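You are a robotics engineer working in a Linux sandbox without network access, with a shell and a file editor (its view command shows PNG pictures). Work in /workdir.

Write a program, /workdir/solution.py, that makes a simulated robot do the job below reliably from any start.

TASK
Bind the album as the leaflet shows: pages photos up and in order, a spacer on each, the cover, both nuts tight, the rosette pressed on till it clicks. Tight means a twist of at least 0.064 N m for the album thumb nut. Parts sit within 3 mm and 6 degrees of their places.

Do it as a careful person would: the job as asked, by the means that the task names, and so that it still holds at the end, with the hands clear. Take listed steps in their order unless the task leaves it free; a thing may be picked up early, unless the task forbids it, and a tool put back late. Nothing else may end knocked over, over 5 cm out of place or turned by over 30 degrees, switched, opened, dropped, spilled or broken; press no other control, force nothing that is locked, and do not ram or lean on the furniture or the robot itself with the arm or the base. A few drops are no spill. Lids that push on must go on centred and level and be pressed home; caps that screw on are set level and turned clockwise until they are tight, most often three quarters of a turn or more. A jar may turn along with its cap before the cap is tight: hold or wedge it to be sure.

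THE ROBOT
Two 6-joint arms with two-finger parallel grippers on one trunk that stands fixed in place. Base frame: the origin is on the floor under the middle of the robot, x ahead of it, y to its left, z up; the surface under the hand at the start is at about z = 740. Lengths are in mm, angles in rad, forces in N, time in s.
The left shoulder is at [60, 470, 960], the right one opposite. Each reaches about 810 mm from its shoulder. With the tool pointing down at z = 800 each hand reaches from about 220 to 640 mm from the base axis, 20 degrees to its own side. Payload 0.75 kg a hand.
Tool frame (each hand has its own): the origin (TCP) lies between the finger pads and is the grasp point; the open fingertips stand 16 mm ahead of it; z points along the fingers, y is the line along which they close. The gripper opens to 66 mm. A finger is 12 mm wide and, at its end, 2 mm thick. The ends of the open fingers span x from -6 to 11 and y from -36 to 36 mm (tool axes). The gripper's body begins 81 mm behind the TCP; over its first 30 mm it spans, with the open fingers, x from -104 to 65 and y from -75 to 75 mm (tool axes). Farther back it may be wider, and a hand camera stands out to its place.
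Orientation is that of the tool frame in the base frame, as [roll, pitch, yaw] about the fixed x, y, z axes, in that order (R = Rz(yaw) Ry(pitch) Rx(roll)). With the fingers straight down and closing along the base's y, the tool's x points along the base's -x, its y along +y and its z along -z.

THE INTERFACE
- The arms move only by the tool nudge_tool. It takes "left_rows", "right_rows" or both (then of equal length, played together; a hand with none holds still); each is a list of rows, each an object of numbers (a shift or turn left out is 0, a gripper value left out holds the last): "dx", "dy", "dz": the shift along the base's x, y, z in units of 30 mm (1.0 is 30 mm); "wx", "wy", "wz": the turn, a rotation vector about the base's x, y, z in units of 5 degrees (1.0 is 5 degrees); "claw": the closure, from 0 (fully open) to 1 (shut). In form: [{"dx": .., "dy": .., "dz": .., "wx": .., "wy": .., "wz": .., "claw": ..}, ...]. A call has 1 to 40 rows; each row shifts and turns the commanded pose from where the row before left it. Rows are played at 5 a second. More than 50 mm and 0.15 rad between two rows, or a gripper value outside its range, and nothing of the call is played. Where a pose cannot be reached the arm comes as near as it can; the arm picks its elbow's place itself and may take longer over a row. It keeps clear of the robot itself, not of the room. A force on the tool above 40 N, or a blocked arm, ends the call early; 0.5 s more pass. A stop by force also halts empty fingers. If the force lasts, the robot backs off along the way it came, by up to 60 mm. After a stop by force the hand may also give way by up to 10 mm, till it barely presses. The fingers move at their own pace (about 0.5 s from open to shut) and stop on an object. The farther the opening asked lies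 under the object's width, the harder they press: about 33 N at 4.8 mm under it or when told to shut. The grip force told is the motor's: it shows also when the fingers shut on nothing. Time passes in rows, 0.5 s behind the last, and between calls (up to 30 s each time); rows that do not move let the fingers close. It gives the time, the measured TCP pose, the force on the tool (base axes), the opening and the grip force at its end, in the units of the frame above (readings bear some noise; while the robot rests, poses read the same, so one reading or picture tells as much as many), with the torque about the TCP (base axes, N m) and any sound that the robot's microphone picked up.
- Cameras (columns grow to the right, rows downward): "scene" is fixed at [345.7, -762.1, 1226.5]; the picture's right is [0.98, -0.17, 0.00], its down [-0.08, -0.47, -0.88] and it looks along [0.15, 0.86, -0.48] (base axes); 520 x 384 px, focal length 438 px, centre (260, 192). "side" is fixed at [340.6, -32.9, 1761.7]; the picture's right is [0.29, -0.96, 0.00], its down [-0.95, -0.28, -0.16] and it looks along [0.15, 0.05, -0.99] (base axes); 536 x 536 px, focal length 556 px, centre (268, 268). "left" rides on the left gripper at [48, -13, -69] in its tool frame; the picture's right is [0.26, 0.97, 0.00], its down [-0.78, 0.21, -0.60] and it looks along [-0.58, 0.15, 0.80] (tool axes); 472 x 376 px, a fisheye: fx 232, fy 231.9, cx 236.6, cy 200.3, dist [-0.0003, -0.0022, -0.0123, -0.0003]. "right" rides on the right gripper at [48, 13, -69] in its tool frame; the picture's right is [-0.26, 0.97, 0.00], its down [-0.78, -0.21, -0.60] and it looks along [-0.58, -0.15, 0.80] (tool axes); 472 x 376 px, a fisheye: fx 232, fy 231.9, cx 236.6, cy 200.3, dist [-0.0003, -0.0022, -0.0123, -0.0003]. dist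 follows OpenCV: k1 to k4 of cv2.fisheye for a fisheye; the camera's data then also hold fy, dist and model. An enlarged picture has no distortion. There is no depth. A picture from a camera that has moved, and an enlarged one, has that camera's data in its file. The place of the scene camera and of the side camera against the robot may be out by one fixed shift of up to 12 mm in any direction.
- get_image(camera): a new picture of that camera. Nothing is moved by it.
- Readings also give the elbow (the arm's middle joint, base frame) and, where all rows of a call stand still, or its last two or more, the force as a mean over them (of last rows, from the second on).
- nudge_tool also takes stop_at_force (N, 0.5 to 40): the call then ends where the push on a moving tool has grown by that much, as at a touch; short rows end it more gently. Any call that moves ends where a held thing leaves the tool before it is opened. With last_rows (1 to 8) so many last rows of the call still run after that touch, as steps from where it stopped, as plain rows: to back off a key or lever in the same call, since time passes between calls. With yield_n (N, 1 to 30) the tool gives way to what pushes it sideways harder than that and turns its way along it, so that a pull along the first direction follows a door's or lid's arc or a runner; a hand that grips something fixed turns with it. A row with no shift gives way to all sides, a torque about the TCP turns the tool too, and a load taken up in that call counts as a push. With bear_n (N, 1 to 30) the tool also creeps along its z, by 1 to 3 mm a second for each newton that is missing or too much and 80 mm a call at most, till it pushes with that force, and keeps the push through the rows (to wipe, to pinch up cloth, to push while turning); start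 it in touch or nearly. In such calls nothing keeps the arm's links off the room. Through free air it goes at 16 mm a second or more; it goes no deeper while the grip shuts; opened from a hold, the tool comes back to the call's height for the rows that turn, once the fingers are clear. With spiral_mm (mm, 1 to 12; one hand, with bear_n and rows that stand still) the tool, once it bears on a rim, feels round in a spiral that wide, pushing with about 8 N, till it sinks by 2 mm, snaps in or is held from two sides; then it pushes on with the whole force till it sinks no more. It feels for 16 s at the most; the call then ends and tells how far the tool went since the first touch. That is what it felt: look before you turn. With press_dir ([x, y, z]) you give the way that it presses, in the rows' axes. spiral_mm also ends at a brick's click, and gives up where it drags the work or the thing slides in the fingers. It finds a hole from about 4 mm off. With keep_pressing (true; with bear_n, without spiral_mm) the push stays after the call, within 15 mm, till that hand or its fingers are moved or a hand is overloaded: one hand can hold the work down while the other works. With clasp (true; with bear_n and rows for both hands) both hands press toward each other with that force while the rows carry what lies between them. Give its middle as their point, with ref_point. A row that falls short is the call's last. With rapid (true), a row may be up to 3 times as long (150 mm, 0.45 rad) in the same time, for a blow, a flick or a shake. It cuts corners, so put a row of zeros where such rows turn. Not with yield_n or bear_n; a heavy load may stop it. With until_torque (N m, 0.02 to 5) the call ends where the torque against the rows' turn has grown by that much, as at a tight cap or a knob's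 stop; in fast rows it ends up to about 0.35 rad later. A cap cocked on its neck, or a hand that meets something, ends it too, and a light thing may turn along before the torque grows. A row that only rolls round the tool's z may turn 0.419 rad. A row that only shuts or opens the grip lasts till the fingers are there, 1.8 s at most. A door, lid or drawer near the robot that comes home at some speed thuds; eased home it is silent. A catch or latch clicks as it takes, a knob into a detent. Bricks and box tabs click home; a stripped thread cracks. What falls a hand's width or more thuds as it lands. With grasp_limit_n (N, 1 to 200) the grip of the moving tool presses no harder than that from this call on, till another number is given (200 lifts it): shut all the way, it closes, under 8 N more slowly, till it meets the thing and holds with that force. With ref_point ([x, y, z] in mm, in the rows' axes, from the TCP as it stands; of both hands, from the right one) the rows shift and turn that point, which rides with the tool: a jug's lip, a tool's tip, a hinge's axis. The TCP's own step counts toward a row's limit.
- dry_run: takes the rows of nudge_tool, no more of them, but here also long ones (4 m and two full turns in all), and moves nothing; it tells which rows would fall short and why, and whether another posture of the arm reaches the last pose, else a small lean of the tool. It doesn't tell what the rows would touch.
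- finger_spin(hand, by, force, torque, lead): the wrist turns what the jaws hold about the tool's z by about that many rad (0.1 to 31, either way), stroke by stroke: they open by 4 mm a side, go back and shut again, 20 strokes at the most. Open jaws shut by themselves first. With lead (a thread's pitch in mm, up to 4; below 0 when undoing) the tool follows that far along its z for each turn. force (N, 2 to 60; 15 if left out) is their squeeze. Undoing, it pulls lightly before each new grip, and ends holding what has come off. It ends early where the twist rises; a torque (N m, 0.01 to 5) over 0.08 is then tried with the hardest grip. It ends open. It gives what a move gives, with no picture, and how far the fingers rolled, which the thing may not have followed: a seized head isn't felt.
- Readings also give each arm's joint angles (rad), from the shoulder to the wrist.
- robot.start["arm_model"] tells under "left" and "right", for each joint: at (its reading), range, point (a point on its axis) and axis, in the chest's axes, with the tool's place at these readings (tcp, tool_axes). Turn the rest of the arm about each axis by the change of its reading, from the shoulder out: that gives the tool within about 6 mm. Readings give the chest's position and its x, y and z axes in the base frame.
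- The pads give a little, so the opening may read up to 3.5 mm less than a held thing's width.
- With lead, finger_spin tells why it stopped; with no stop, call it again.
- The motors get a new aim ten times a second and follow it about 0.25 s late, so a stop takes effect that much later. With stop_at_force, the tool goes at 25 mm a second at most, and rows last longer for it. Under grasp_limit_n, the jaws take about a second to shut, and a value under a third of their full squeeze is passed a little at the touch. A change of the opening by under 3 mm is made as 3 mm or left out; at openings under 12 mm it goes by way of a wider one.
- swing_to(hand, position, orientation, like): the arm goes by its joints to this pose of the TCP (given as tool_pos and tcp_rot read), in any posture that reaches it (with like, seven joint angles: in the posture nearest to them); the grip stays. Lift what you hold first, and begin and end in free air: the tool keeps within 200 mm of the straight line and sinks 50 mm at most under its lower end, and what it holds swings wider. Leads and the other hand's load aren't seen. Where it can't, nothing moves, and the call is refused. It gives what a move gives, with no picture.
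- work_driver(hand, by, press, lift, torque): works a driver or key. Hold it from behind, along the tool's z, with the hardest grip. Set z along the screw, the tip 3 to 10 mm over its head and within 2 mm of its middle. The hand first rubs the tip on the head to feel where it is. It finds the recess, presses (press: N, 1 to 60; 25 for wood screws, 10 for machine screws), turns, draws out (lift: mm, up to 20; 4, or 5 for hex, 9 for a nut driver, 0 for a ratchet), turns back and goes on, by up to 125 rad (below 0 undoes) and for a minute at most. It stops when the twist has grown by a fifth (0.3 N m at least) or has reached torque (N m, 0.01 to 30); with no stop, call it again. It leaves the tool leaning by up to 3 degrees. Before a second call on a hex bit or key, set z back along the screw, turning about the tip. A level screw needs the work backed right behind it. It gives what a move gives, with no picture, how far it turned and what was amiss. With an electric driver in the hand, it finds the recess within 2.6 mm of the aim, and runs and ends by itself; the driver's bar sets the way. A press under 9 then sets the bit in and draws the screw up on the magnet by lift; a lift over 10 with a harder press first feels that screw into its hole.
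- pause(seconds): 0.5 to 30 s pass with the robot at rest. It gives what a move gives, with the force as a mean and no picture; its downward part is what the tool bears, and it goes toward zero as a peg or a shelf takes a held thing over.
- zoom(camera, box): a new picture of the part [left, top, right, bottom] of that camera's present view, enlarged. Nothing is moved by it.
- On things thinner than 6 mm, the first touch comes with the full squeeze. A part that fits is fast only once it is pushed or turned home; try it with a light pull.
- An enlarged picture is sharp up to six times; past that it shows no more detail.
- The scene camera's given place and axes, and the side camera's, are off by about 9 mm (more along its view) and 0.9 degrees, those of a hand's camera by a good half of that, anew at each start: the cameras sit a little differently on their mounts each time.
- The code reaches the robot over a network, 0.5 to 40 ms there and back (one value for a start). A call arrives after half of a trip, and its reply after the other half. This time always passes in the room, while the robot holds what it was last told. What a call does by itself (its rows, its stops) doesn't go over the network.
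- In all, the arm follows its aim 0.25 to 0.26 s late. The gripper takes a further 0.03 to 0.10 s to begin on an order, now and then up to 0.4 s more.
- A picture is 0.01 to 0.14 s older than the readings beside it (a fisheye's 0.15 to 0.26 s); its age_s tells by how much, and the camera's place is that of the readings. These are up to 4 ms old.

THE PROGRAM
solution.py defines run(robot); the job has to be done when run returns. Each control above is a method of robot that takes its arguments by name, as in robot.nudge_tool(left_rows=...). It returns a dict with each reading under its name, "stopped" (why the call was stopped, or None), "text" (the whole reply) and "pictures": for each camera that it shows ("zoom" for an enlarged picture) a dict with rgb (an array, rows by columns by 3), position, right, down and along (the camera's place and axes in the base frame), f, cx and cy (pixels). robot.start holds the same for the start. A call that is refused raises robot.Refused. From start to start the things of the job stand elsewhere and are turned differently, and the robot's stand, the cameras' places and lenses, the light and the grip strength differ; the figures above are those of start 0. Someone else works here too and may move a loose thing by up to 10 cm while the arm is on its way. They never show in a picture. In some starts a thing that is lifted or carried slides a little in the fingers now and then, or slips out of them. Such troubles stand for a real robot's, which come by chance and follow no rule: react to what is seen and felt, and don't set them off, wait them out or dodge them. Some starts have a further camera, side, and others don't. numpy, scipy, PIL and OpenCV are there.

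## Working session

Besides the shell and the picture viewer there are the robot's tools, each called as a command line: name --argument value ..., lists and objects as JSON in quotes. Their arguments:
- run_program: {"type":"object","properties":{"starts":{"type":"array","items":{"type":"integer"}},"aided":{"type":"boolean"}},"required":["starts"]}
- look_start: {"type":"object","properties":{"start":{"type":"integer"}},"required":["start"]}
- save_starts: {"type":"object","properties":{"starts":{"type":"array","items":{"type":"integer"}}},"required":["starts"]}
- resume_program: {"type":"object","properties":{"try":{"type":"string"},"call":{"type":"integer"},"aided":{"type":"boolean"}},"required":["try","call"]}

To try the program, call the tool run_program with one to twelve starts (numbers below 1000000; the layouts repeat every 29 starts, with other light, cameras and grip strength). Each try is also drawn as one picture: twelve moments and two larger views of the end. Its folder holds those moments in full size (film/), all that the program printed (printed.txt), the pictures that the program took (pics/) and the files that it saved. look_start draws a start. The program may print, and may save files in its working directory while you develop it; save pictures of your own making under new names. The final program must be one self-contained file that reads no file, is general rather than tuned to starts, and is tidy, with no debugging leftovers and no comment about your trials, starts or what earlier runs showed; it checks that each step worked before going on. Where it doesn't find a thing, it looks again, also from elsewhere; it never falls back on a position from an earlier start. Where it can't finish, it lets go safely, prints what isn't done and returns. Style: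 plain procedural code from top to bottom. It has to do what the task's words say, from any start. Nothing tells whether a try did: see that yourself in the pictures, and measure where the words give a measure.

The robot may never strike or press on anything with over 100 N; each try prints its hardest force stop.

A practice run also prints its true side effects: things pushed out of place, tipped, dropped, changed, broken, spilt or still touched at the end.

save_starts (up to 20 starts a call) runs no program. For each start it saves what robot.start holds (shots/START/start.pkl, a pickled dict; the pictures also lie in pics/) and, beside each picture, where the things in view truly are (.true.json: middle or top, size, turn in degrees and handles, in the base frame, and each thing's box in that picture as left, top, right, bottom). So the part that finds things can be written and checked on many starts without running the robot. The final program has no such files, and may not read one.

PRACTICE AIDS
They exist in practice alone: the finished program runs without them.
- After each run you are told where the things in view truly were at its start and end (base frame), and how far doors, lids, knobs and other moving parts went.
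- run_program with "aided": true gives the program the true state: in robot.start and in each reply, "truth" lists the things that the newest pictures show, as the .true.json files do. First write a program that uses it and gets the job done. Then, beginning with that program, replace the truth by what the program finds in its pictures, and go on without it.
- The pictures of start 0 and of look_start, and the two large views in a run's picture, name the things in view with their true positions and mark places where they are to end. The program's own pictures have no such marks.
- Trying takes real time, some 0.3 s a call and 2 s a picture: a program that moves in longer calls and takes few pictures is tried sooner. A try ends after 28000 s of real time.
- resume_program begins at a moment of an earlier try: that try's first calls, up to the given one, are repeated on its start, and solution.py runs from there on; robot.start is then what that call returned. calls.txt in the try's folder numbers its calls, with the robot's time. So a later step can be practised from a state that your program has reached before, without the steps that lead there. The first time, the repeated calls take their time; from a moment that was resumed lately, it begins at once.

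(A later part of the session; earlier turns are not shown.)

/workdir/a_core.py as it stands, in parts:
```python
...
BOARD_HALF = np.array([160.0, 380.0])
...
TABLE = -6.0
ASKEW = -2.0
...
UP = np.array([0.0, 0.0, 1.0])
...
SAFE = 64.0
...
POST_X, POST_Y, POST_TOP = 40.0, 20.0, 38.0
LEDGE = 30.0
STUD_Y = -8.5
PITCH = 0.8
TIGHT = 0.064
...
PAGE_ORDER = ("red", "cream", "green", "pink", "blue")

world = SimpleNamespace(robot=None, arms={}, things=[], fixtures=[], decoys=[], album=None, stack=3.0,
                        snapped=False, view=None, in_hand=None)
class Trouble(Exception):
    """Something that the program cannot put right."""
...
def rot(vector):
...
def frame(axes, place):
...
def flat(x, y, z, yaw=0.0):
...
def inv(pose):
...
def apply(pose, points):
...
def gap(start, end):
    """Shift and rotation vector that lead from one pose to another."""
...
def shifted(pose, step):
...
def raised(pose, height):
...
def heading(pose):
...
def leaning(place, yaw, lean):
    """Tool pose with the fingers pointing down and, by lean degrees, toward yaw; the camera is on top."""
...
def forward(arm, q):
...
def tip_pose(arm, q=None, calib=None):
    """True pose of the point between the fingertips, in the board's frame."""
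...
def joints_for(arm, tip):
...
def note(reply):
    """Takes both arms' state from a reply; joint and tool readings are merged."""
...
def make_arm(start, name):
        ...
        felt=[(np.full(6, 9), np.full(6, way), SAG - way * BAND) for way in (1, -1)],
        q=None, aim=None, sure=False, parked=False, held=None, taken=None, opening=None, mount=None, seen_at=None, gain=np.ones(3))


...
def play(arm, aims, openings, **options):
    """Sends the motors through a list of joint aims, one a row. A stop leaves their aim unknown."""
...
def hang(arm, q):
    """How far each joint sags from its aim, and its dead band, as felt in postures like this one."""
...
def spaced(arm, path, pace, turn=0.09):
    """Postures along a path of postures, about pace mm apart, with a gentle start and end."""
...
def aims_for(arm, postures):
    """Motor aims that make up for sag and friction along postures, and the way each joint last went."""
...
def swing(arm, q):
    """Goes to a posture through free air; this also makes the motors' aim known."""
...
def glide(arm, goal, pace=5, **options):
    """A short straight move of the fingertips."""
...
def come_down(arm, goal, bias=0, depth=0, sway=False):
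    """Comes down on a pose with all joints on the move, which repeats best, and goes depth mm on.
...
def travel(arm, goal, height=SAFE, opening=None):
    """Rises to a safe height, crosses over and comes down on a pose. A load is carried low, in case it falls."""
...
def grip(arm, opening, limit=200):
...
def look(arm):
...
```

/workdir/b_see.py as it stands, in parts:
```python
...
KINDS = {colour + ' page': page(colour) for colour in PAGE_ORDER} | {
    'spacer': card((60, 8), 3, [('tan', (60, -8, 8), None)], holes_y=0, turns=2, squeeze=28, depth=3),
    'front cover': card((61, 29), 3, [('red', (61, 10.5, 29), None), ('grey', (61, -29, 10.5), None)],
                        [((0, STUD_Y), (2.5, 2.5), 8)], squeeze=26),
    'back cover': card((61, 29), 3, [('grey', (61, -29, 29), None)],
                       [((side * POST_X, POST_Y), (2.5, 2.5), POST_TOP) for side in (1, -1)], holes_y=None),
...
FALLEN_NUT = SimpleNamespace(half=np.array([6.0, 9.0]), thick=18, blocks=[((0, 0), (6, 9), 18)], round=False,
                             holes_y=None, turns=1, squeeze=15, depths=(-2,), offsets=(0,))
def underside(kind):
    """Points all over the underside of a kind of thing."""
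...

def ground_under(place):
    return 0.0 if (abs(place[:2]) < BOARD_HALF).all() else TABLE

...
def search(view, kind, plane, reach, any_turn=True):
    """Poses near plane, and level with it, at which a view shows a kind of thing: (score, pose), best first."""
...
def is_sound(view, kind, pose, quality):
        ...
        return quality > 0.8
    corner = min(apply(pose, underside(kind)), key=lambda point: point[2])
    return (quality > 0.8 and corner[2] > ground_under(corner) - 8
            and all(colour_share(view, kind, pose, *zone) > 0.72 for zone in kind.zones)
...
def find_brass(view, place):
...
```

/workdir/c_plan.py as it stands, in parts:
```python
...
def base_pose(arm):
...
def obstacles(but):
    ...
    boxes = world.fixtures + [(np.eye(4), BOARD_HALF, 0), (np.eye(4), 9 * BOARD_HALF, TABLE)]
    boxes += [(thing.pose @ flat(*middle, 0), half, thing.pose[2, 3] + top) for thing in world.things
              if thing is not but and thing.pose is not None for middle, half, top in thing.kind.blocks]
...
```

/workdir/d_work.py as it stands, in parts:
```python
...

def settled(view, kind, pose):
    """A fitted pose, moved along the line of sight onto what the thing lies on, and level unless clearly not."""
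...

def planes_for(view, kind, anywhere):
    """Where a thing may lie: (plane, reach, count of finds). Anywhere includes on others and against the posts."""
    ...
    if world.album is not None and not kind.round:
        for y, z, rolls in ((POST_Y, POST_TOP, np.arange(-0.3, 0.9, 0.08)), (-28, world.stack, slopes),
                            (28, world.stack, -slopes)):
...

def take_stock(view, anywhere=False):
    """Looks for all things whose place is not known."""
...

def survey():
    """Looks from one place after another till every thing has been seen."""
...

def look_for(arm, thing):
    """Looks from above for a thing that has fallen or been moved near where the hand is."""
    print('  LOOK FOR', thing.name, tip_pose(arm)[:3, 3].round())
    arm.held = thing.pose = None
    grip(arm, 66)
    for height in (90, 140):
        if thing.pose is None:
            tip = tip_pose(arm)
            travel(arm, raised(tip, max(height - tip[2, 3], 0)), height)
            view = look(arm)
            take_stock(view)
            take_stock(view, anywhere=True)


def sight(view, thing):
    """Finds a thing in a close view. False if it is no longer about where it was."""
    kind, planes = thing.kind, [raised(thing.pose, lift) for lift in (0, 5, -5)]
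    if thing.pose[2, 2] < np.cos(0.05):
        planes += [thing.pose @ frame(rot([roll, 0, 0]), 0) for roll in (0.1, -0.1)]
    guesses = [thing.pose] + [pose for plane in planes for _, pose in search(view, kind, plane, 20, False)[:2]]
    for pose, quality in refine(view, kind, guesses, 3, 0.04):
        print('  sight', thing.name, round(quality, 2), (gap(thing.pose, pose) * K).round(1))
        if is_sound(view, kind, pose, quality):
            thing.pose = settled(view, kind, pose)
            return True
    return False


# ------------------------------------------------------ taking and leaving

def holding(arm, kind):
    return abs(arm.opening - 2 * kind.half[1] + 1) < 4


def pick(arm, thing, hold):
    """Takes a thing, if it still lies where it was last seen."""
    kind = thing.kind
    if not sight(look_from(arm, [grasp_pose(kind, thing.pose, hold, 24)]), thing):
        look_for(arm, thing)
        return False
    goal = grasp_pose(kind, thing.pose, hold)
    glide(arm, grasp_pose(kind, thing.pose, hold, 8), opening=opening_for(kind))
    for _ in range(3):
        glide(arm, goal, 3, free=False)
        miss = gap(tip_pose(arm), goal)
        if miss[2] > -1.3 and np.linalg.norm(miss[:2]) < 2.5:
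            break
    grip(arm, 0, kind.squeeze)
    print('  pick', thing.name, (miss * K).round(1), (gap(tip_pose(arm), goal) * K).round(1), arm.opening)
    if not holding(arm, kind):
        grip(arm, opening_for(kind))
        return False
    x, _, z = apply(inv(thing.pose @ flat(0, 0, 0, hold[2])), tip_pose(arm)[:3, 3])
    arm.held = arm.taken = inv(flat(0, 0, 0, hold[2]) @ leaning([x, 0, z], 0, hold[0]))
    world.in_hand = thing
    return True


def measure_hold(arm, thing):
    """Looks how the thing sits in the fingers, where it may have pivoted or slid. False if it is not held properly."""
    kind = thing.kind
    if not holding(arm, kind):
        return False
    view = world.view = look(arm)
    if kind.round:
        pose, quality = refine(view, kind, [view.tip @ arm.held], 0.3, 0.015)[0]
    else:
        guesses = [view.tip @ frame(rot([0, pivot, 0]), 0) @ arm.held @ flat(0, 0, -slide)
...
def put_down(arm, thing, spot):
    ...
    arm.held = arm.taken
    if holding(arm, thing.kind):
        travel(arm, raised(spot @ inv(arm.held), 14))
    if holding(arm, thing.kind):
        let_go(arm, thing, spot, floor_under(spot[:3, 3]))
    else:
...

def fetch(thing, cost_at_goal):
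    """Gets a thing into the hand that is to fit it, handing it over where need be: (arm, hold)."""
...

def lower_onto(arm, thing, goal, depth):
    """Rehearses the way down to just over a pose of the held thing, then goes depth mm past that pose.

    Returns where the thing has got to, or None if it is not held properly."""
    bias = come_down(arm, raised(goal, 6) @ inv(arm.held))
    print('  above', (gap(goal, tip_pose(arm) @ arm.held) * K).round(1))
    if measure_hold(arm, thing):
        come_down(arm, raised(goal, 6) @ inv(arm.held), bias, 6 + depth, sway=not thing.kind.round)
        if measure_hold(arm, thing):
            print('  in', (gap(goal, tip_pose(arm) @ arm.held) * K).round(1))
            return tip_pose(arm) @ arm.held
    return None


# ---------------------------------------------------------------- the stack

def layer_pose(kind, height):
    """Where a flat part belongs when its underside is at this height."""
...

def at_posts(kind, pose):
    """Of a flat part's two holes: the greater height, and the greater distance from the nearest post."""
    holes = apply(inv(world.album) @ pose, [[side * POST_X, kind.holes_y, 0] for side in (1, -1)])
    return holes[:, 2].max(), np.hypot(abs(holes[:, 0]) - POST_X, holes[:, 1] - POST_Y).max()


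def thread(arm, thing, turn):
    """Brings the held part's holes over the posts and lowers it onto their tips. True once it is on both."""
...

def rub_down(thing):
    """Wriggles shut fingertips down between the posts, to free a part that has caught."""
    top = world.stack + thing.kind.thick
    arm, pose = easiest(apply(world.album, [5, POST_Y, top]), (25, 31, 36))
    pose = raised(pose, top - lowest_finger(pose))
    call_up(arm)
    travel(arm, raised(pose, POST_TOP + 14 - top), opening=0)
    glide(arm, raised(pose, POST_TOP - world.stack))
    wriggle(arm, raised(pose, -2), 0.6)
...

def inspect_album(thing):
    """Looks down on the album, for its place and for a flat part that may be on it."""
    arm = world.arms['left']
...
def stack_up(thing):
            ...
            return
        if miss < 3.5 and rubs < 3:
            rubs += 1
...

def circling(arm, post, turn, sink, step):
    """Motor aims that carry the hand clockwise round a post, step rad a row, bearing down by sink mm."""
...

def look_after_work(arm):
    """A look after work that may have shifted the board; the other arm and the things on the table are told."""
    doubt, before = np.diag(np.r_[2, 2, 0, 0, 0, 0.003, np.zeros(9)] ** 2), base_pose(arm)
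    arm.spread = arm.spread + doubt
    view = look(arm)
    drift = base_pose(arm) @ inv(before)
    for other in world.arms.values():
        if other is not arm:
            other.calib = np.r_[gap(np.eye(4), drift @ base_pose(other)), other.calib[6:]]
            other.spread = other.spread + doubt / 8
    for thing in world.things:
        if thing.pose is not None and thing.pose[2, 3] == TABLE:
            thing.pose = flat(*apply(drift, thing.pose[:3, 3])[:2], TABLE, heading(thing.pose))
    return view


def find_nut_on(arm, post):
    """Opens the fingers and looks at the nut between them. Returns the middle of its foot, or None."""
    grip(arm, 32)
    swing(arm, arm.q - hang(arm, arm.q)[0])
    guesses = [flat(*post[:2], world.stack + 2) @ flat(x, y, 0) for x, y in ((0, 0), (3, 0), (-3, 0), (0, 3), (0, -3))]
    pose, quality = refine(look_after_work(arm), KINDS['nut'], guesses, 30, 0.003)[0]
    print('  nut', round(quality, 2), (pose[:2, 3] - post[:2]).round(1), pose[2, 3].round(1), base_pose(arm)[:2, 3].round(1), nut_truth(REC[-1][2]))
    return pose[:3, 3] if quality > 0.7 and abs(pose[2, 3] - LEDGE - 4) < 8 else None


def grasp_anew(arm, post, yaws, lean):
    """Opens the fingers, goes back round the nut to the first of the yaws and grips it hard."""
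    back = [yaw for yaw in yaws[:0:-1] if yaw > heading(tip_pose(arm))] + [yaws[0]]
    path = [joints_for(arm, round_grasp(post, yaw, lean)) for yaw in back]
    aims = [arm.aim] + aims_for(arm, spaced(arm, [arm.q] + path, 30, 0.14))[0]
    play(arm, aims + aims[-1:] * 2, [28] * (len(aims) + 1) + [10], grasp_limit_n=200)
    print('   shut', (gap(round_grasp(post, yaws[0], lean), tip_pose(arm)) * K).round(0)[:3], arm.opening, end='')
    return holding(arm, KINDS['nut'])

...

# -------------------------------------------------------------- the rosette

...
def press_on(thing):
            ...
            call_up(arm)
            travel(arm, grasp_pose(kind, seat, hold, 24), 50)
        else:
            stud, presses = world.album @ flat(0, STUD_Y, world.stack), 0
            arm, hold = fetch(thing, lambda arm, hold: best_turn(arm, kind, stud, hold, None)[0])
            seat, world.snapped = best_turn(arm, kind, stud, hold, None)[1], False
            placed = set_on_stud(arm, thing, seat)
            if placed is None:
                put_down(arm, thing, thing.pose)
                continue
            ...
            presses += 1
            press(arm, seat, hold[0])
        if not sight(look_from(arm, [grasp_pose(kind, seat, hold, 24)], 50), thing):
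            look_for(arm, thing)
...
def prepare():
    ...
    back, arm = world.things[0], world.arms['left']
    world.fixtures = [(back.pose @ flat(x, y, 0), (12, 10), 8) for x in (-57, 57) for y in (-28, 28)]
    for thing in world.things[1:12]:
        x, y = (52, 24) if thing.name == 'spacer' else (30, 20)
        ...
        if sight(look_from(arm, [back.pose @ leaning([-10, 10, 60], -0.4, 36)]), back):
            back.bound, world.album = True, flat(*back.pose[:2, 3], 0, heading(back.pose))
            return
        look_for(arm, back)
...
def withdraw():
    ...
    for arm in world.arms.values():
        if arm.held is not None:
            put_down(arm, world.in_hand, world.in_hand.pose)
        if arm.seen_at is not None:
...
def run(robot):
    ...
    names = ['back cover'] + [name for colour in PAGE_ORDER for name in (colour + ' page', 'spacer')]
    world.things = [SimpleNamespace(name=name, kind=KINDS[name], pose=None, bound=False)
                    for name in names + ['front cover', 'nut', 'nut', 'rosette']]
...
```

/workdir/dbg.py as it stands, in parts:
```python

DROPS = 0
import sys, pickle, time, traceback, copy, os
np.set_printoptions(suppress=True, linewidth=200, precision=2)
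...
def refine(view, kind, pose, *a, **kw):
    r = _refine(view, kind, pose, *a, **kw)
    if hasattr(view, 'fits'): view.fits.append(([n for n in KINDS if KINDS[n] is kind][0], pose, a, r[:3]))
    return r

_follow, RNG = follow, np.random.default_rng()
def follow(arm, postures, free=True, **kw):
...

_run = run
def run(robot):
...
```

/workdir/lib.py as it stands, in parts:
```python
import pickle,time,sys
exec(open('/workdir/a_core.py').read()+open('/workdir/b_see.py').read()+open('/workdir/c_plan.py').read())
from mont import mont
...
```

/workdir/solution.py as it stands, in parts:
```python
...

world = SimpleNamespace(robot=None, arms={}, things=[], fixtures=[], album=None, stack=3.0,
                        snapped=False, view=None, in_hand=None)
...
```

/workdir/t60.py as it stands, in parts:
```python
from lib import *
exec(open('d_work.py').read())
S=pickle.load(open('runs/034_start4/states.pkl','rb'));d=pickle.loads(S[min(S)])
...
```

```bash
cd /workdir && python3 - <<'E'
s=open('d_work.py').read()
def swap(a,b,new):
    global s
    i=s.index(a); j=s.index(b,i)
    s=s[:i]+new+s[j:]

swap('def settled(','def planes_for(','''def look_after_work(arm):
    """A look after work that may have shifted the board; the other arm and the things on the table are told."""
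    doubt, before = np.diag(np.r_[2, 2, 0, 0, 0, 0.003, np.zeros(9)] ** 2), base_pose(arm)
    arm.spread = arm.spread + doubt
    view = look(arm)
    drift = base_pose(arm) @ inv(before)
    for other in world.arms.values():
        if other is not arm:
            other.calib = np.r_[gap(np.eye(4), drift @ base_pose(other)), other.calib[6:]]
            other.spread = other.spread + doubt / 8
    for thing in world.things:
        if thing.pose is not None and thing.pose[2, 3] == TABLE:
            thing.pose = flat(*apply(drift, thing.pose[:3, 3])[:2], TABLE, heading(thing.pose))
    return view


def settled(view, kind, pose):
    """A fitted pose, moved along the line of sight onto what the thing lies on, and level unless clearly not."""
    place, ray = pose[:3, 3], apply(pose, kind.thick * UP) - inv(view.board)[:3, 3]
    if kind.round:
        on_album = floor_under(place + ray * (world.stack - place[2]) / ray[2], 15 if place[2] > 20 else -1) > 0
        for _ in range(2):
            askew = -1 < (abs(place[:2]) - BOARD_HALF).max() < kind.half[0] + 1
            floor = world.stack if on_album else ASKEW if askew else ground_under(place)
            place = place + ray * (floor - place[2]) / ray[2]
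        return flat(*place[:2], floor, heading(pose))
    if pose[2, 2] > np.cos(0.07):
        return flat(*place[:2], place[2] if place[2] > floor_under(place) + 2 else floor_under(place), heading(pose))
    corner = lowest_corner(kind, pose)
    lift = min(ground_under(corner) - corner[2], floor_under(corner) - corner[2], key=abs)
    return frame(pose[:3, :3], place + ray * lift / ray[2]) if -3 < lift < 8 else pose


''')
s=s.replace("(POST_Y, POST_TOP, np.arange(-0.3, 0.9, 0.08))","(POST_Y, POST_TOP, np.arange(-1.1, 1.1, 0.08))")
swap('def take_stock(','def survey(','''def misses_at(thing, pose):
    """How often a thing could not be taken at a place."""
    return sum(np.linalg.norm(place[:2] - pose[:2, 3]) < 8 for place in thing.misses)


def take_stock(view, anywhere=False):
    """Looks for all things whose place is not known."""
    for name, kind in KINDS.items():
        missing = [thing for thing in world.things if thing.name == name and thing.pose is None]
        guesses = [pose for plane, reach, count in (planes_for(view, kind, anywhere) if missing else ())
                   for score, pose in search(view, kind, plane, reach)[:count]
                   if score > (0.33 if anywhere else 0.4) and (abs(pose[:2, 3]) < BOARD_HALF + (150, 110)).all()]
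        for pose, quality in refine(view, kind, guesses, *((5, 0.07) if anywhere else (3, 0.03))):
            if not missing or is_known(view, kind, pose, anywhere):
                continue
            lying = settled(view, kind, pose)
            if kind.round and misses_at(missing[0], lying) > 3:
                continue
            if (quality > (0.93 if kind.round else 0.86) and is_sound(view, kind, pose, quality)
                    or anywhere and name == 'nut' and find_fallen_nut(view, lying[:3, 3]) is not None):
                missing.pop(0).pose = lying
                print('  found', name, anywhere, round(quality, 2), pose[:3, 3].round(1), lying[:3, 3].round(1), np.degrees([heading(pose), np.arccos(min(pose[2, 2], 1))]).round(), truth_of(name))


''')
swap('def look_for(','# ------------------------------------------------------ taking','''def look_for(arm, thing):
    """Looks from above for a thing that has fallen or been moved near where the hand is."""
    print('  LOOK FOR', thing.name, tip_pose(arm)[:3, 3].round())
    thing.kind, thing.pose, arm.held = KINDS[thing.name], None, None
    tip = tip_pose(arm)
    if tip[2, 1] ** 2 > 0.05:
        tip = leaning(tip[:3, 3], heading(tip), 31)
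    for height in (90, 140):
        if thing.pose is None:
            view = look_from(arm, [raised(tip, max(height - tip[2, 3], 0))], height)
            take_stock(view)
            take_stock(view, anywhere=True)


def sight(view, thing):
    """Finds a thing in a close view. False if it is no longer about where it was."""
    kind, planes = KINDS[thing.name], [raised(thing.pose, lift) for lift in (0, 5, -5)]
    if thing.pose[2, 2] < np.cos(0.05):
        planes += [thing.pose @ frame(rot([roll, 0, 0]), 0) for roll in (0.1, -0.1)]
    guesses = [thing.pose] + [pose for plane in planes for _, pose in search(view, kind, plane, 20, False)[:2]]
    fits = refine(view, kind, guesses, 3, 0.04)
    fallen = find_fallen_nut(view, thing.pose[:3, 3]) if thing.name == 'nut' and fits[0][1] < 0.9 else None
    if fallen is not None:
        thing.kind, thing.pose = FALLEN_NUT, fallen
        return True
    for pose, quality in fits:
        print('  sight', thing.name, round(quality, 2), (gap(thing.pose, pose) * K).round(1))
        if is_sound(view, kind, pose, quality):
            thing.kind, thing.pose = kind, settled(view, kind, pose)
            return True
    return False


def has_moved(before, pose):
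    return np.linalg.norm(gap(before, pose) * (1, 1, 0.5, 40, 40, 40)) > 7


''')
swap('def pick(','def measure_hold(','''def pick(arm, thing, hold):
    """Takes a thing, if it still lies about as it was last seen. After a miss it looks from elsewhere and digs deeper."""
    kind, before, misses = thing.kind, thing.pose, misses_at(thing, thing.pose)
    over = grasp_pose(kind, before, hold, 24 + 10 * (misses % 3))
    over = raised(over, max(shortfall(apply(over, hand_points(66)), obstacles(thing), 6) + 5, 0))
    if not sight(look_from(arm, [over]), thing):
        thing.misses.append(before[:3, 3])
        look_for(arm, thing)
        return False
    if thing.kind is not kind or has_moved(before, thing.pose):
        return False
    goal = grasp_pose(kind, thing.pose, hold)
    grip(arm, opening_for(kind))
    glide(arm, grasp_pose(kind, thing.pose, hold, 8))
    for _ in range(3):
        glide(arm, raised(goal, -min(misses, 1)), 3, free=False)
        miss = gap(tip_pose(arm), goal)
        if miss[2] > -1.3 and np.linalg.norm(miss[:2]) < 2.5:
            break
    if miss[2] > -4 and np.linalg.norm(miss[:2]) < 4.5:
        grip(arm, 0, kind.squeeze)
    print('  pick', thing.name, (miss * K).round(1), (gap(tip_pose(arm), goal) * K).round(1), arm.opening)
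    thing.misses.append(thing.pose[:3, 3])
    if not holding(arm, kind):
        grip(arm, opening_for(kind))
        return False
    x, _, z = apply(inv(thing.pose @ flat(0, 0, 0, hold.turn)), tip_pose(arm)[:3, 3])
    arm.held = arm.taken = inv(flat(0, 0, 0, hold.turn) @ leaning([x, 0, z], 0, hold.lean))
    arm.hold, world.in_hand = hold, thing
    return True


''')
swap('def fetch(','def lower_onto(','''def put_back(arm, thing):
    """Leaves the held thing where it came from or, if that was a poor place, at a free spot."""
    spot = thing.pose
    if spot[2, 2] < 1 or floor_under(spot[:3, 3], 35) > 0:
        turns = [flat(0, 0, 0, yaw) for yaw in np.arange(0, 2 * np.pi, np.pi / 6 if thing.kind.round else np.pi)]
        spot = easiest_spot(arm, thing, arm.hold, turns)[1]
    put_down(arm, thing, spot)


def holes_at_posts(kind, pose):
    """For both holes of a flat part: the height, and the distance from the nearest post."""
    holes = apply(inv(world.album) @ pose, [[side * POST_X, kind.holes_y, 0] for side in (1, -1)])
    return np.array([holes[:, 2], np.hypot(abs(holes[:, 0]) - POST_X, holes[:, 1] - POST_Y)])


def lay_flat(thing):
    """Takes a part that leans steeply by its faces, and lets it keel over on a free spot. False if there is no way."""
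    cost, arm, grasp, spot = plan_pinch(thing)
    print('  PINCH', round(cost, 1), arm.name, spot[:3, 3].round())
    if cost > 30:
        return False
    before = thing.pose @ grasp @ flat(0, 0, -32)
    call_up(arm)
    travel(arm, before, 80, opening=24)
    look(arm)
    glide(arm, thing.pose @ grasp, 4, free=False)
    grip(arm, 0, 15)
    print('  pinched', arm.opening, (gap(thing.pose @ grasp, tip_pose(arm)) * K).round(1), truth_of(thing.name))
    arm.held, world.in_hand = inv(tip_pose(arm)) @ thing.pose, thing
    travel(arm, spot @ inv(arm.held))
    grip(arm, 30)
    arm.held = None
    glide(arm, tip_pose(arm) @ flat(0, 0, -45), 6, free=False)
    look_for(arm, thing)
    return True


def shove(thing):
    """Shoves a thing by an edge to where it is easier to take. False if there is no way, as when it hangs on a post."""
    if thing.kind.holes_y is not None and (holes_at_posts(thing.kind, thing.pose).T < (POST_TOP - 2, 3.5)).all(1).any():
        return False
    cost, *stroke = plan_shove(thing)
    if cost > 45:
        print('  NO SHOVE', cost)
        return False
    (arm, opening, start, end), before = stroke, thing.pose
    print('  SHOVE', round(cost, 1), arm.name, opening, start[:3, 3].round(1), end[:3, 3].round(1), np.degrees(heading(start)).round())
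    if sight(look_from(arm, [raised(start, max(SAFE - start[2, 3], 0))]), thing) and has_moved(before, thing.pose):
        return True
    thing.misses.append(thing.pose[:3, 3])
    grip(arm, opening, 10)
    glide(arm, raised(start, 6), 8)
    glide(arm, start, 3, free=False)
    print('  at start', (gap(start, tip_pose(arm)) * K).round(1))
    glide(arm, end, 4, free=False)
    print('  at end', (gap(end, tip_pose(arm)) * K).round(1))
    glide(arm, shifted(tip_pose(arm), np.r_[gap(end, start)[:3] * 0.2 + 4 * UP, 0, 0, 0]), 4, free=False)
    travel(arm, raised(tip_pose(arm), SAFE), opening=66)
    look_after_work(arm)
    look_for(arm, thing)
    return True


def fetch(thing, cost_at_goal):
    """Gets a thing into the hand that is to fit it, and returns that arm.

    Where need be, the thing is first laid flat, shoved free, set on its foot or handed over."""
    tipped = [flat(0, 0, 10, yaw) @ frame(rot([0, 0.7, 0]), 0) @ flat(0, 0, -9) for yaw in np.arange(12) * np.pi / 6]
    for _ in range(16):
        survey()
        kind, misses = thing.kind, misses_at(thing, thing.pose)
        if kind.half[1] > 20 and abs(thing.pose[2, 1]) > 0.6 and lay_flat(thing):
            continue
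        fallen, askew = kind is FALLEN_NUT, kind.round and thing.pose[2, 3] == ASKEW
        cost, arm, hold, thing.pose, spot = plan(
            thing, (lambda arm, hold: easiest_spot(arm, thing, hold, tipped)[0]) if fallen else cost_at_goal, askew)
        trouble = hindrance(arm, kind, thing.pose, hold, obstacles(thing)) if cost < np.inf else cost
        if (trouble > 25 or trouble + 3 * misses > 5 and misses % 2 == 0) and shove(thing):
            continue
        if cost == np.inf:
            raise Trouble('the %s is out of reach' % thing.name)
        if not pick(arm, thing, hold):
            continue
        if spot is None and not fallen:
            return arm
        put_down(arm, thing, easiest_spot(arm, thing, hold, tipped)[1] if spot is None else spot)
        if spot is None and thing.kind is FALLEN_NUT:
            look_for(arm, thing)
    raise Trouble('the %s could not be picked up' % thing.name)


''')
swap('def lower_onto(','# ---------------------------------------------------------------- the stack','''def lower_onto(arm, thing, goal, depth):
    """Rehearses the way down to just over a pose of the held thing, then goes depth mm past that pose.

    Returns where the thing has got to, or None if it is not held properly."""
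    bias = 0
    for height in (13, 6) if thing.kind.round else (6,):
        bias = come_down(arm, raised(goal, height) @ inv(arm.held), bias)
        print('  above', (gap(goal, tip_pose(arm) @ arm.held) * K).round(1))
    if measure_hold(arm, thing):
        come_down(arm, raised(goal, 6) @ inv(arm.held), bias, 6 + depth, sway=not thing.kind.round)
        if measure_hold(arm, thing):
            print('  in', (gap(goal, tip_pose(arm) @ arm.held) * K).round(1))
            return tip_pose(arm) @ arm.held
    return None


''')
swap('def at_posts(','def thread(','''def at_posts(kind, pose):
    """Of a flat part's two holes: the greater height, and the greater distance from the nearest post."""
    return holes_at_posts(kind, pose).max(1)


''')
swap('def rub_down(','    pose = raised(pose, top - lowest','''def rub_down(thing):
    """Wriggles shut fingertips down between the posts, to free a part that has caught."""
    top = world.stack + thing.kind.thick
    poses = [leaning(apply(world.album, [5, POST_Y, top]), yaw, lean)
             for lean in (25, 31, 36) for yaw in np.radians(np.arange(-60, 61, 10))]
    _, arm, pose = cheapest((strain(arm, pose) + arm.parked + abs(heading(pose)), arm, pose)
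                            for arm in world.arms.values() for pose in poses)
''')
swap("        if miss < 3.5 and rubs < 3:","        inspect_album(thing)\n    raise",'''        if miss < 3.5 and rubs < 3 and abs(thing.pose[2, 1]) < 0.45:
            rubs += 1
            rub_down(thing)
        else:
            seat, rubs = layer_pose(kind, world.stack + 4), 0
            arm = fetch(thing, lambda arm, hold: best_turn(arm, kind, seat, hold)[0])
            turn = inv(seat) @ best_turn(arm, kind, seat, arm.hold)[1]
            if thread(arm, thing, turn):
                work_down(arm, thing, turn)
            else:
                put_back(arm, thing)
''')
swap('def circling(','# -------------------------------------------------------------- the rosette','''def circling(arm, post, turn, sink, step, slant=0):
    """Motor aims that carry the hand clockwise round a post, step rad a row, bearing down by sink mm.

    The circle's middle wanders by slant on the way."""
    tip = tip_pose(arm)
    tip = raised(tip @ flat(0, apply(inv(tip), post)[1], 0), -sink)
    path = [joints_for(arm, flat(*post + slant * share, -max(turn, 0.05) * share) @ flat(*-post) @ tip)
            for share in np.linspace(0, 1, 12)]
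    return aims_for(arm, spaced(arm, [arm.q] + path[1:], 30, step))[0]


def twist_in(arm, reply):
    """The twist against a clockwise turn, from the torque on the wrist's last joint."""
    axis = forward(arm, arm.q)[:3, 2]
    return np.array(reply[arm.name + '_torque']) @ axis / axis[2]


def start_nut(arm, thing, job):
    """Sets the held nut on its post and gives it its first turn. False if it did not get there."""
    travel(arm, flat(*job.post, job.yaws[0]) @ flat(-28, 0, 18) @ inv(arm.held))
    if not measure_hold(arm, thing):
        return False
    post, score = find_brass(world.view, job.post)
    print('  post', round(score, 2), (post - job.post).round(1), len(job.yaws))
    job.post = post if score > 0.65 else job.post
    glide(arm, flat(*job.post, job.yaws[0]) @ flat(0, 0, 24) @ inv(arm.held), 10)
    for _ in range(5):
        reached = lower_onto(arm, thing, flat(*job.post, job.yaws[0]), 4)
        if reached is None:
            return False
        miss = reached[:3, 3] - job.post
        if np.linalg.norm(miss[:2]) < (3 if miss[2] < -0.5 else 1.8):
            aims = circling(arm, job.post, job.yaws[0] - job.yaws[-1], 3, 0.06)
            r = play(arm, aims, [None] * len(aims))
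            print('  started', (tip_pose(arm) @ arm.held)[:3, 3] - job.post, nut_truth(r))
            arm.held = None
            return True
        glide(arm, raised(tip_pose(arm), 20))
    return False


def find_nut_on(arm, post):
    """Opens the fingers and looks at the nut between them. Returns the middle of its foot, or None."""
    grip(arm, 32)
    swing(arm, arm.q - hang(arm, arm.q)[0])
    guesses = [flat(*post[:2], world.stack + 2) @ flat(x, y, 0) for x, y in ((0, 0), (3, 0), (-3, 0), (0, 3), (0, -3))]
    pose, quality = refine(look_after_work(arm), KINDS['nut'], guesses, 30, 0.003)[0]
    print('  nut', round(quality, 2), (pose[:2, 3] - post[:2]).round(1), pose[2, 3].round(1), base_pose(arm)[:2, 3].round(1), nut_truth(REC[-1][2]))
    return pose[:3, 3] if quality > 0.7 and abs(pose[2, 3] - LEDGE - 4) < 8 else None


def stroke(arm, job):
    """Goes back round the nut with open fingers, grips it hard and turns it on. False if it was not gripped.

    What the hand misses at both ends of a stroke is made up for in the next."""
    back = [yaw for yaw in job.yaws[:0:-1] if yaw > heading(tip_pose(arm))] + [job.yaws[0]]
    path = [joints_for(arm, round_grasp(job.post, yaw, job.lean)) for yaw in back]
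    aims = [arm.aim] + [aim + job.bias for aim in aims_for(arm, spaced(arm, [arm.q] + path, 30, 0.14))[0]]
    play(arm, aims + aims[-1:] * 2, [28] * (len(aims) + 1) + [10], grasp_limit_n=200)
    print('   shut', (gap(round_grasp(job.post, job.yaws[0], job.lean), tip_pose(arm)) * K).round(1)[:3], arm.opening, end='')
    if not arm.sure or not holding(arm, KINDS['nut']):
        return False
    job.bias = np.clip(job.bias + 0.5 * (path[-1] - arm.q), -0.02, 0.02)
    start, middle = heading(tip_pose(arm)), apply(inv(tip_pose(arm)), job.post) * (1, 0, 1)
    engaged = job.heights[-1][1] < max(job.heights[0][1] - PITCH, world.stack + 2)
    aims = circling(arm, job.post, start - job.yaws[-1], *((0.5, 0.11) if engaged else (3, 0.06)), job.slant)
    reply = play(arm, [aim + job.bias for aim in aims], [None] * len(aims))
    job.slant = np.clip(job.slant + 0.5 * (job.post - apply(tip_pose(arm), middle)) * (1, 1, 0), -4, 4)
    job.turns += max(start - heading(tip_pose(arm)), 0) / (2 * np.pi)
    job.twists.append((job.turns, twist_in(arm, reply)))
    print('  turn', np.degrees(start - heading(tip_pose(arm))).round(), (apply(tip_pose(arm), middle) - job.post).round(1), round(job.twists[-1][1], 2), reply['clock'], nut_truth(reply))
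    return True


def is_tight(job):
    """Whether a nut is down on the cover, has stopped sinking, and has met the twist asked for.

    The fingers slip round a tight nut, at a twist well above that one."""
    if job.turns < 4:
        return False
    (at, height), (when, twist) = np.transpose(job.heights), np.transpose(job.twists)
    late = at > job.turns - 2.2
    sinking = -stats.theilslopes(height[late], at[late])[0] if late.sum() > 3 else PITCH
    rise = twist[when > job.turns - 1].mean() - np.median(twist[when < 3.5])
    print('  tight?', round(job.turns, 2), round(sinking, 2), round(np.median(height[-3:]), 1), round(rise, 3), (job.bias * 1000).round(), job.slant)
    return sinking < PITCH / 3 and np.median(height[-3:]) < world.stack + 2 and (rise > TIGHT or job.turns > 9)


def run_down(arm, job):
    """Turns a nut that sits on its post, stroke by stroke, till it is tight. False if it is no longer seen there."""
    turned = False
    for _ in range(240):
        if not turned or not arm.sure or job.turns > job.heights[-1][0] + (0.7 if job.turns < 4 else 0.35):
            foot = find_nut_on(arm, job.post)
            if foot is None:
                return False
            job.post = np.r_[foot[:2], POST_TOP]
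            job.heights.append((job.turns, foot[2]))
            if is_tight(job):
                return True
        if job.turns > 13:
            break
        turned = stroke(arm, job)
    raise Trouble('a nut does not get tight')


def screw_on(thing, side):
    """Screws a nut down tight on the far or the near post."""
    def cost_at_goal(arm, hold):
        count = len(stroke_yaws(arm, post_place(side), hold.lean))
        return 200 / count if count > 6 else np.inf

    job = None
    for _ in range(10):
        survey()
        if job is not None and np.linalg.norm(thing.pose[:2, 3] - job.post[:2]) < 9:
            call_up(arm)
            travel(arm, raised(round_grasp(job.post, job.yaws[-1], job.lean), 8), opening=40)
        else:
            arm = fetch(thing, cost_at_goal)
            job = SimpleNamespace(post=post_place(side), yaws=stroke_yaws(arm, post_place(side), arm.hold.lean),
                                  lean=arm.hold.lean, turns=0, heights=[], twists=[], bias=0, slant=0)
            if not start_nut(arm, thing, job):
                put_back(arm, thing)
                continue
        if run_down(arm, job):
            thing.bound, thing.pose = True, flat(*job.post[:2], world.stack)
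            return
        look_for(arm, thing)
    raise Trouble('a nut could not be screwed on')


''')
s=s.replace("""            travel(arm, grasp_pose(kind, seat, hold, 24), 50)""","""            travel(arm, grasp_pose(kind, seat, arm.hold, 24), 50)""")
s=s.replace("""            arm, hold = fetch(thing, lambda arm, hold: best_turn(arm, kind, stud, hold, None)[0])
            seat, world.snapped = best_turn(arm, kind, stud, hold, None)[1], False""","""            arm = fetch(thing, lambda arm, hold: best_turn(arm, kind, stud, hold)[0])
            seat, world.snapped = best_turn(arm, kind, stud, arm.hold)[1], False""")
s=s.replace("""            if placed is None:
                put_down(arm, thing, thing.pose)""","""            if placed is None:
                put_back(arm, thing)""")
s=s.replace("press(arm, seat, hold[0])","press(arm, seat, arm.hold.lean)").replace("[grasp_pose(kind, seat, hold, 24)], 50)","[grasp_pose(kind, seat, arm.hold, 24)], 50)")
s=s.replace("""    world.fixtures = [(back.pose @ flat(x, y, 0), (12, 10), 8) for x in (-57, 57) for y in (-28, 28)]
    for thing""","""    for thing""")
s=s.replace("""            back.bound, world.album = True, flat(*back.pose[:2, 3], 0, heading(back.pose))
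""","""            world.album = back.pose = flat(*back.pose[:2, 3], 0, heading(back.pose))
            world.fixtures += [(world.album @ flat(a * x, b * y, 0), half, 8) for a in (1, -1) for b in (1, -1)
                               for x, y, half in ((56, 34, (14.5, 4.5)), (66, 26, (4.5, 12.5)))]
            back.bound = True
""")
s=s.replace("pose=None, bound=False)","pose=None, bound=False, misses=[])")
s=s.replace("""        if arm.held is not None:
            put_down(arm, world.in_hand, world.in_hand.pose)""","""        if arm.held is not None:
            put_back(arm, world.in_hand)""")
open('d_work.py','w').write(s)

s=open('b_see.py').read()
s=s.replace('''def ground_under(place):''','''def lowest_corner(kind, pose):
    points = apply(pose, underside(kind))
    return points[points[:, 2].argmin()]


def ground_under(place):''')
s=s.replace("    corner = min(apply(pose, underside(kind)), key=lambda point: point[2])\n","    corner = lowest_corner(kind, pose)\n")
open('b_see.py','w').write(s)
s=open('a_core.py').read()
s=s.replace("fixtures=[], decoys=[], album","fixtures=[], album").replace("held=None, taken=None,","held=None, taken=None, hold=None,")
open('a_core.py','w').write(s)
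E
grep -n "height\b" c_plan.py | head -3; grep -n "easiest(\|hold\[" *_*.py | grep -E "^(a_core|b_see|c_plan|d_work)\.py"; which pyflakes flake8 pylint; python3 -c "import pyflakes" 
```

```text
249:            height = shortfall(apply(level, underside(kind)), boxes, 1)
250:            cost = length / 25 + min(height - shortfall(level[None, :3, 3], boxes, -3), 12) / 1.5
253:                cost += stroke[0] + min(cheapest(ways_to_take(kind, raised(level, height), boxes))[0], 25)which: no pyflakes in (/usr/local/sbin:/usr/local/bin:/usr/sbin:/usr/bin:/sbin:/bin)
which: no flake8 in (/usr/local/sbin:/usr/local/bin:/usr/sbin:/usr/bin:/sbin:/bin)
which: no pylint in (/usr/local/sbin:/usr/local/bin:/usr/sbin:/usr/bin:/sbin:/bin)
Traceback (most recent call last):
  File "<string>", line 1, in <module>
    import pyflakes
ModuleNotFoundError: No module named 'pyflakes'
```

```bash
cd /workdir && python3 - <<'E'
s=open('d_work.py').read()
s=s.replace("""    thing.kind, thing.pose, arm.held = KINDS[thing.name], None, None
    tip = tip_pose(arm)
    if tip[2, 1] ** 2 > 0.05:
        tip = leaning(tip[:3, 3], heading(tip), 31)
    for height in (90, 140):
        if thing.pose is None:
            view = look_from(arm, [raised(tip, max(height - tip[2, 3], 0))], height)
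""","""    thing.kind, thing.pose, arm.held = KINDS[thing.name], None, None
    grip(arm, arm.opening + 14)
    place, yaw = tip_pose(arm)[:2, 3], heading(tip_pose(arm))
    for height in (90, 140):
        if thing.pose is None:
            view = look_from(arm, [leaning(np.r_[place, height], yaw + turn, lean)
                                   for lean in (33, 42) for turn in (0, 0.4, -0.4)], height)
""")
s=s.replace("""    if holding(arm, thing.kind):
        let_go(arm, thing, spot, floor_under(spot[:3, 3]))
""","""    if holding(arm, thing.kind):
        let_go(arm, thing, spot, floor_under(spot[:3, 3]))
        thing.misses = thing.misses[:-1]
""")
s=s.replace("""    turned = False
    for _ in range(240):
        if not turned""","""    turned, failures = False, 0
    while job.turns < 13 and len(job.twists) < 240 and failures < 10:
        if not turned""").replace("""        if job.turns > 13:
            break
        turned = stroke(arm, job)
""","""        turned = stroke(arm, job)
        failures += not turned
""")
open('d_work.py','w').write(s)

s=open('dbg.py').read()
i=s.index('_follow, RNG'); j=s.index('_run = run')
s=s[:i]+'''_follow, RNG, DROPPED = follow, np.random.default_rng(), {}
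def follow(arm, postures, free=True, **kw):
    f1, f2 = sys._getframe(1).f_code.co_name, sys._getframe(2).f_code.co_name
    if DROPS and arm.held is not None and len(postures) > 10 and f1 == 'travel' and f2 != 'lay_flat' and DROPPED.get(id(world.in_hand), 0) < 1 and RNG.random() < DROPS.get(world.in_hand.name.split()[-1], 0) * (1 if f2 != 'put_down' else 0.2):
        DROPPED[id(world.in_hand)] = 1
        end = tip_pose(arm, postures[-1])[:2, 3]
        far = np.array([np.linalg.norm(tip_pose(arm, q)[:2, 3] - end) for q in postures])
        at = RNG.uniform(-10, 75) if RNG.random() < NEAR else RNG.uniform(0, far[0])
        cut = max(int(np.argmax(far <= max(at, 0.5))), 4)
        last = postures[cut]
        if far[cut] < at < far[cut - 1]: last = last + (postures[cut - 1] - last) * (at - far[cut]) / (far[cut - 1] - far[cut])
        _follow(arm, postures[:cut] + [last], free=False)
        print('  INJECTED DROP', world.in_hand.name, 'stack', world.stack, (inv(world.album) @ tip_pose(arm) @ arm.held)[:3, 3].round())
        grip(arm, min(arm.opening + 12, 66)); note(world.robot.pause(seconds=0.5)); r = grip(arm, 0, 20); arm.sure = False
        return r
    return _follow(arm, postures, free=free, **kw)


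def truth_of(name):
    T = next((r['truth'] for _, _, r in REC[::-1] if r.get('truth')), [])
    c = -base_pose(world.arms['left'])[:3, 3]
    for t in T:
        if 'board' in t['name']: c = np.array(t['centre'])
    T = [t for t in T if all(w in t['name'] for w in name.split())]
    if name == 'spacer': T = [t for t in T if t['tilt'] > 1 or abs(t['centre'][1] - c[1]) < 140 and np.linalg.norm((np.array(t['centre']) - c)[:2] - (-55, 20)) > 2.5]
    return ' '.join('T %s y%d t%d |' % ((np.array(t['centre']) - c).round().astype(int), t['yaw'] + 90, t['tilt']) for t in T)


'''+s[j:]
s=s.replace("DROPS = 0\n","DROPS, NEAR = globals().get('DROPS', {}), globals().get('NEAR', 0.8)\n")
s=s.replace("[n for n in KINDS if KINDS[n] is kind][0]","([n for n in KINDS if KINDS[n] is kind] + ['fallen'])[0]")
open('dbg.py','w').write(s)
E
cat > tplan.py <<'E'
from lib import *
import json,glob
exec(open('/workdir/d_work.py').read())
def truth_of(n): return ''
def setup(s):
    T={}
    for f in glob.glob(f'shots/{s}/pics/*.true.json'):
        for t in json.load(open(f))['things']: T[(t['name'],tuple(t['centre']))]=t
    st=pickle.load(open(f'shots/{s}/start.pkl','rb'))
    B=np.array([k[1] for k in T if 'back' in k[0]][0][:2])+[55,0]
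    for n in('left','right'):
        a=world.arms[n]=make_arm(st,n);a.calib[:2]=-B
    world.things=[];world.album=flat(-55,0,0);world.stack=3
    world.fixtures=[(world.album @ flat(a * x, b * y, 0), half, 8) for a in (1, -1) for b in (1, -1) for x, y, half in ((56, 34, (14.5, 4.5)), (66, 26, (4.5, 12.5)))]
    def add(n,x,y,z): 
        t=SimpleNamespace(name=n,kind=KINDS[n],pose=flat(x,y,z),bound=False,misses=[]);world.things.append(t)
        if n=='spacer': world.fixtures+=[(t.pose@flat(e*52,0,0),(2,24),7) for e in(1,-1)]
        elif z==7: world.fixtures+=[(t.pose@flat(e*30,0,0),(2,20),7) for e in(1,-1)]
    add('back cover',-55,0,0)
    for i,(c,p) in enumerate(zip(PAGE_ORDER,((75,245),(-80,155),(-80,335),(75,155),(-80,245)))): add(c+' page',*p,7);add('spacer',-80,-150-48*i,7)
    add('front cover',75,-155,7)
    for w in('nut','rosette'):
        for n,c in T:
            if w in n:
                x,y=c[0]-B[0],c[1]-B[1]; e=(abs(np.r_[x,y])-BOARD_HALF).max()
                add(w,x,y,ASKEW if -1<e<KINDS[w].half[0]+1 else ground_under(np.r_[x,y]))
    return B
def bind(t):
    t.bound=True;t.pose=layer_pose(t.kind,world.stack);world.stack+=t.kind.thick
def seat_cost(t):
    goal=layer_pose(t.kind,world.stack+4)
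    return lambda arm,hold: best_turn(arm,t.kind,goal,hold)[0]
if __name__=='__main__':
  for s in map(int,sys.argv[2:]):
    print('START',s,setup(s));t0=time.time()
    for t in world.things[1:12]:
        if 's' in sys.argv[1] and (t.name!='spacer' or world.stack in(5,25)):
            c,arm,hold,pose,spot=plan(t,seat_cost(t),False)
            if spot is not None: t.pose=spot;plan(t,seat_cost(t),False)
        bind(t)
    for t,side in zip(world.things[12:],(1,-1,0)) if 'n' in sys.argv[1] else ():
        if side:
            def cost(arm,hold):
                c=len(stroke_yaws(arm, post_place(side), hold.lean)); return 200/c if c>6 else np.inf
        else: cost=lambda arm,hold: best_turn(arm,t.kind,world.album@flat(0,STUD_Y,31),hold)[0]
        print('   at',t.pose[:3,3],end='')
        c,arm,hold,pose,spot=plan(t,cost,t.pose[2,3]==ASKEW)
        if spot is not None: t.pose=spot;print('      ',end='');c,arm,hold,pose,spot=plan(t,cost,False)
        if side: print('      count',len(stroke_yaws(arm, post_place(side), hold.lean)))
        t.bound=True;t.pose=flat(*post_place(side)[:2],31)
    print(time.time()-t0)
E
python3 tplan.py s 0 2 8 13 5 2>&1 | sed 's/np.float64//g'
```

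```text
START 0 [560.  50.]
  plan red page 0.0 left [31, 0, 0, 5.5] 0.0 None hind 0.0
  plan spacer 6.0 right [31, 0, 0, 3] 0.0 (array([-125.,  -62.,    0.]), (0.0)) hind 0.0
  plan spacer 0.0 left [31, 0, 0, 3] 0.0 None hind 0.0
  plan cream page 0.0 left [31, 0, 0, 5.5] 0.0 None hind 0.0
  plan green page 0.6 left [39, 0, 0, 5.5] 0.0 None hind 0.0
  plan pink page 0.0 left [31, 0, 0, 5.5] 0.0 None hind 0.0
  plan blue page 0.2 left [36, 0, 0, 5.5] 0.0 None hind 0.0
  plan spacer 6.2 right [36, 0, 0, 3] 0.0 (array([-125.,  -62.,    0.]), (0.0)) hind 0.0
  plan spacer 0.0 left [31, 0, 0, 3] 0.0 None hind 0.0
  plan front cover 6.4 right [39, -34, 0, 5.5] 0.0 None hind 0.0
4.359018325805664
START 2 [560.   0.]
  plan red page 0.7 left [36, -12, 0, 5.5] 0.0 None hind 0.0
  plan spacer 2.3 right [36, -24, 0, 3] 0.0 None hind 0.0
  plan cream page 0.6 left [36, -12, 0, 5.5] 0.0 None hind 0.0
  plan green page 0.6 left [36, -12, 0, 5.5] 0.0 None hind 0.0
  plan pink page 0.4 left [36, 0, 0, 5.5] 0.0 None hind 0.0
  plan blue page 0.3 left [36, 0, 0, 5.5] 0.0 None hind 0.0
  plan spacer 1.4 right [36, -12, 0, 3] 0.0 None hind 0.0
  plan front cover 0.2 right [36, 0, 0, 5.5] 0.0 None hind 0.0
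2.0920448303222656
START 8 [560. 100.]
  plan red page 0.0 left [31, 0, 0, 5.5] 0.0 None hind 0.0
  plan spacer 5.2 left [39, -24, 0, 3] 0.0 None hind 0.0
  plan cream page 0.0 left [31, 0, 0, 5.5] 0.0 None hind 0.0
  plan green page 0.6 left [39, 0, 0, 5.5] 0.0 None hind 0.0
  plan pink page 0.0 left [31, 0, 0, 5.5] 0.0 None hind 0.0
  plan blue page 0.4 left [36, 0, 0, 5.5] 0.0 None hind 0.0
  plan spacer 6.0 right [31, 0, 0, 3] 0.0 (array([-125., -100.,    0.]), (0.0)) hind 0.0
  plan spacer 0.0 left [31, 0, 0, 3] 0.0 None hind 0.0
  plan front cover 12.5 right [39, -34, 0, 5.5] 0.0 (array([-65., -88.,   0.]), (0.0)) hind 0.0
  plan front cover 0.1 left [31, 0, 0, 5.5] 0.0 None hind 0.0
3.244856357574463
START 13 [560. -50.]
  plan red page 6.8 left [31, 0, 0, 5.5] 0.0 (array([-125.,   86.,    0.]), (0.0)) hind 0.0
  plan red page 0.6 right [31, -12, 0, 5.5] 0.0 None hind 0.0
  plan spacer 0.0 right [31, 0, 0, 3] 0.0 None hind 0.0
  plan cream page 6.6 left [31, 0, 0, 5.5] 0.0 (array([-125.,   86.,    0.]), (0.0)) hind 0.0
  plan cream page 0.6 right [31, -12, 0, 5.5] 0.0 None hind 0.0
  plan green page 6.7 left [36, 0, 0, 5.5] 0.0 (array([-125.,   86.,    0.]), (0.0)) hind 0.0
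  plan green page 0.6 right [31, -12, 0, 5.5] 0.0 None hind 0.0
  plan pink page 7.4 left [39, -34, 0, 5.5] 0.0 None hind 0.0
  plan blue page 6.6 left [31, 0, 0, 5.5] 0.0 (array([-125.,   86.,    0.]), (0.0)) hind 0.0
  plan blue page 0.6 right [31, -12, 0, 5.5] 0.0 None hind 0.0
  plan spacer 0.6 right [39, 0, 0, 3] 0.0 None hind 0.0
  plan front cover 0.0 right [31, 0, 0, 5.5] 0.0 None hind 0.0
4.964086294174194
START 5 [610.   0.]
  plan red page 4.5 left [39, -24, 0, 5.5] 0.0 None hind 0.0
  plan spacer 8.7 right [31, 0, 0, 3] 0.0 (array([-232.,  -36.,   -6.]), (0.0)) hind 0.0
  plan spacer 1.7 left [36, -12, 0, 3] 0.0 None hind 0.0
  plan cream page 4.1 left [39, -24, 0, 5.5] 0.0 None hind 0.0
  plan green page 3.8 left [39, -24, 0, 5.5] 0.0 None hind 0.0
  plan pink page 3.9 left [39, -34, 0, 5.5] 0.0 None hind 0.0
  plan blue page 3.1 left [39, -24, 0, 5.5] 0.0 None hind 0.0
  plan spacer 6.4 right [39, -34, 0, 3] 0.0 None hind 0.0
  plan front cover 3.3 right [39, -24, 0, 5.5] 0.0 None hind 0.0
3.4315438270568848
```

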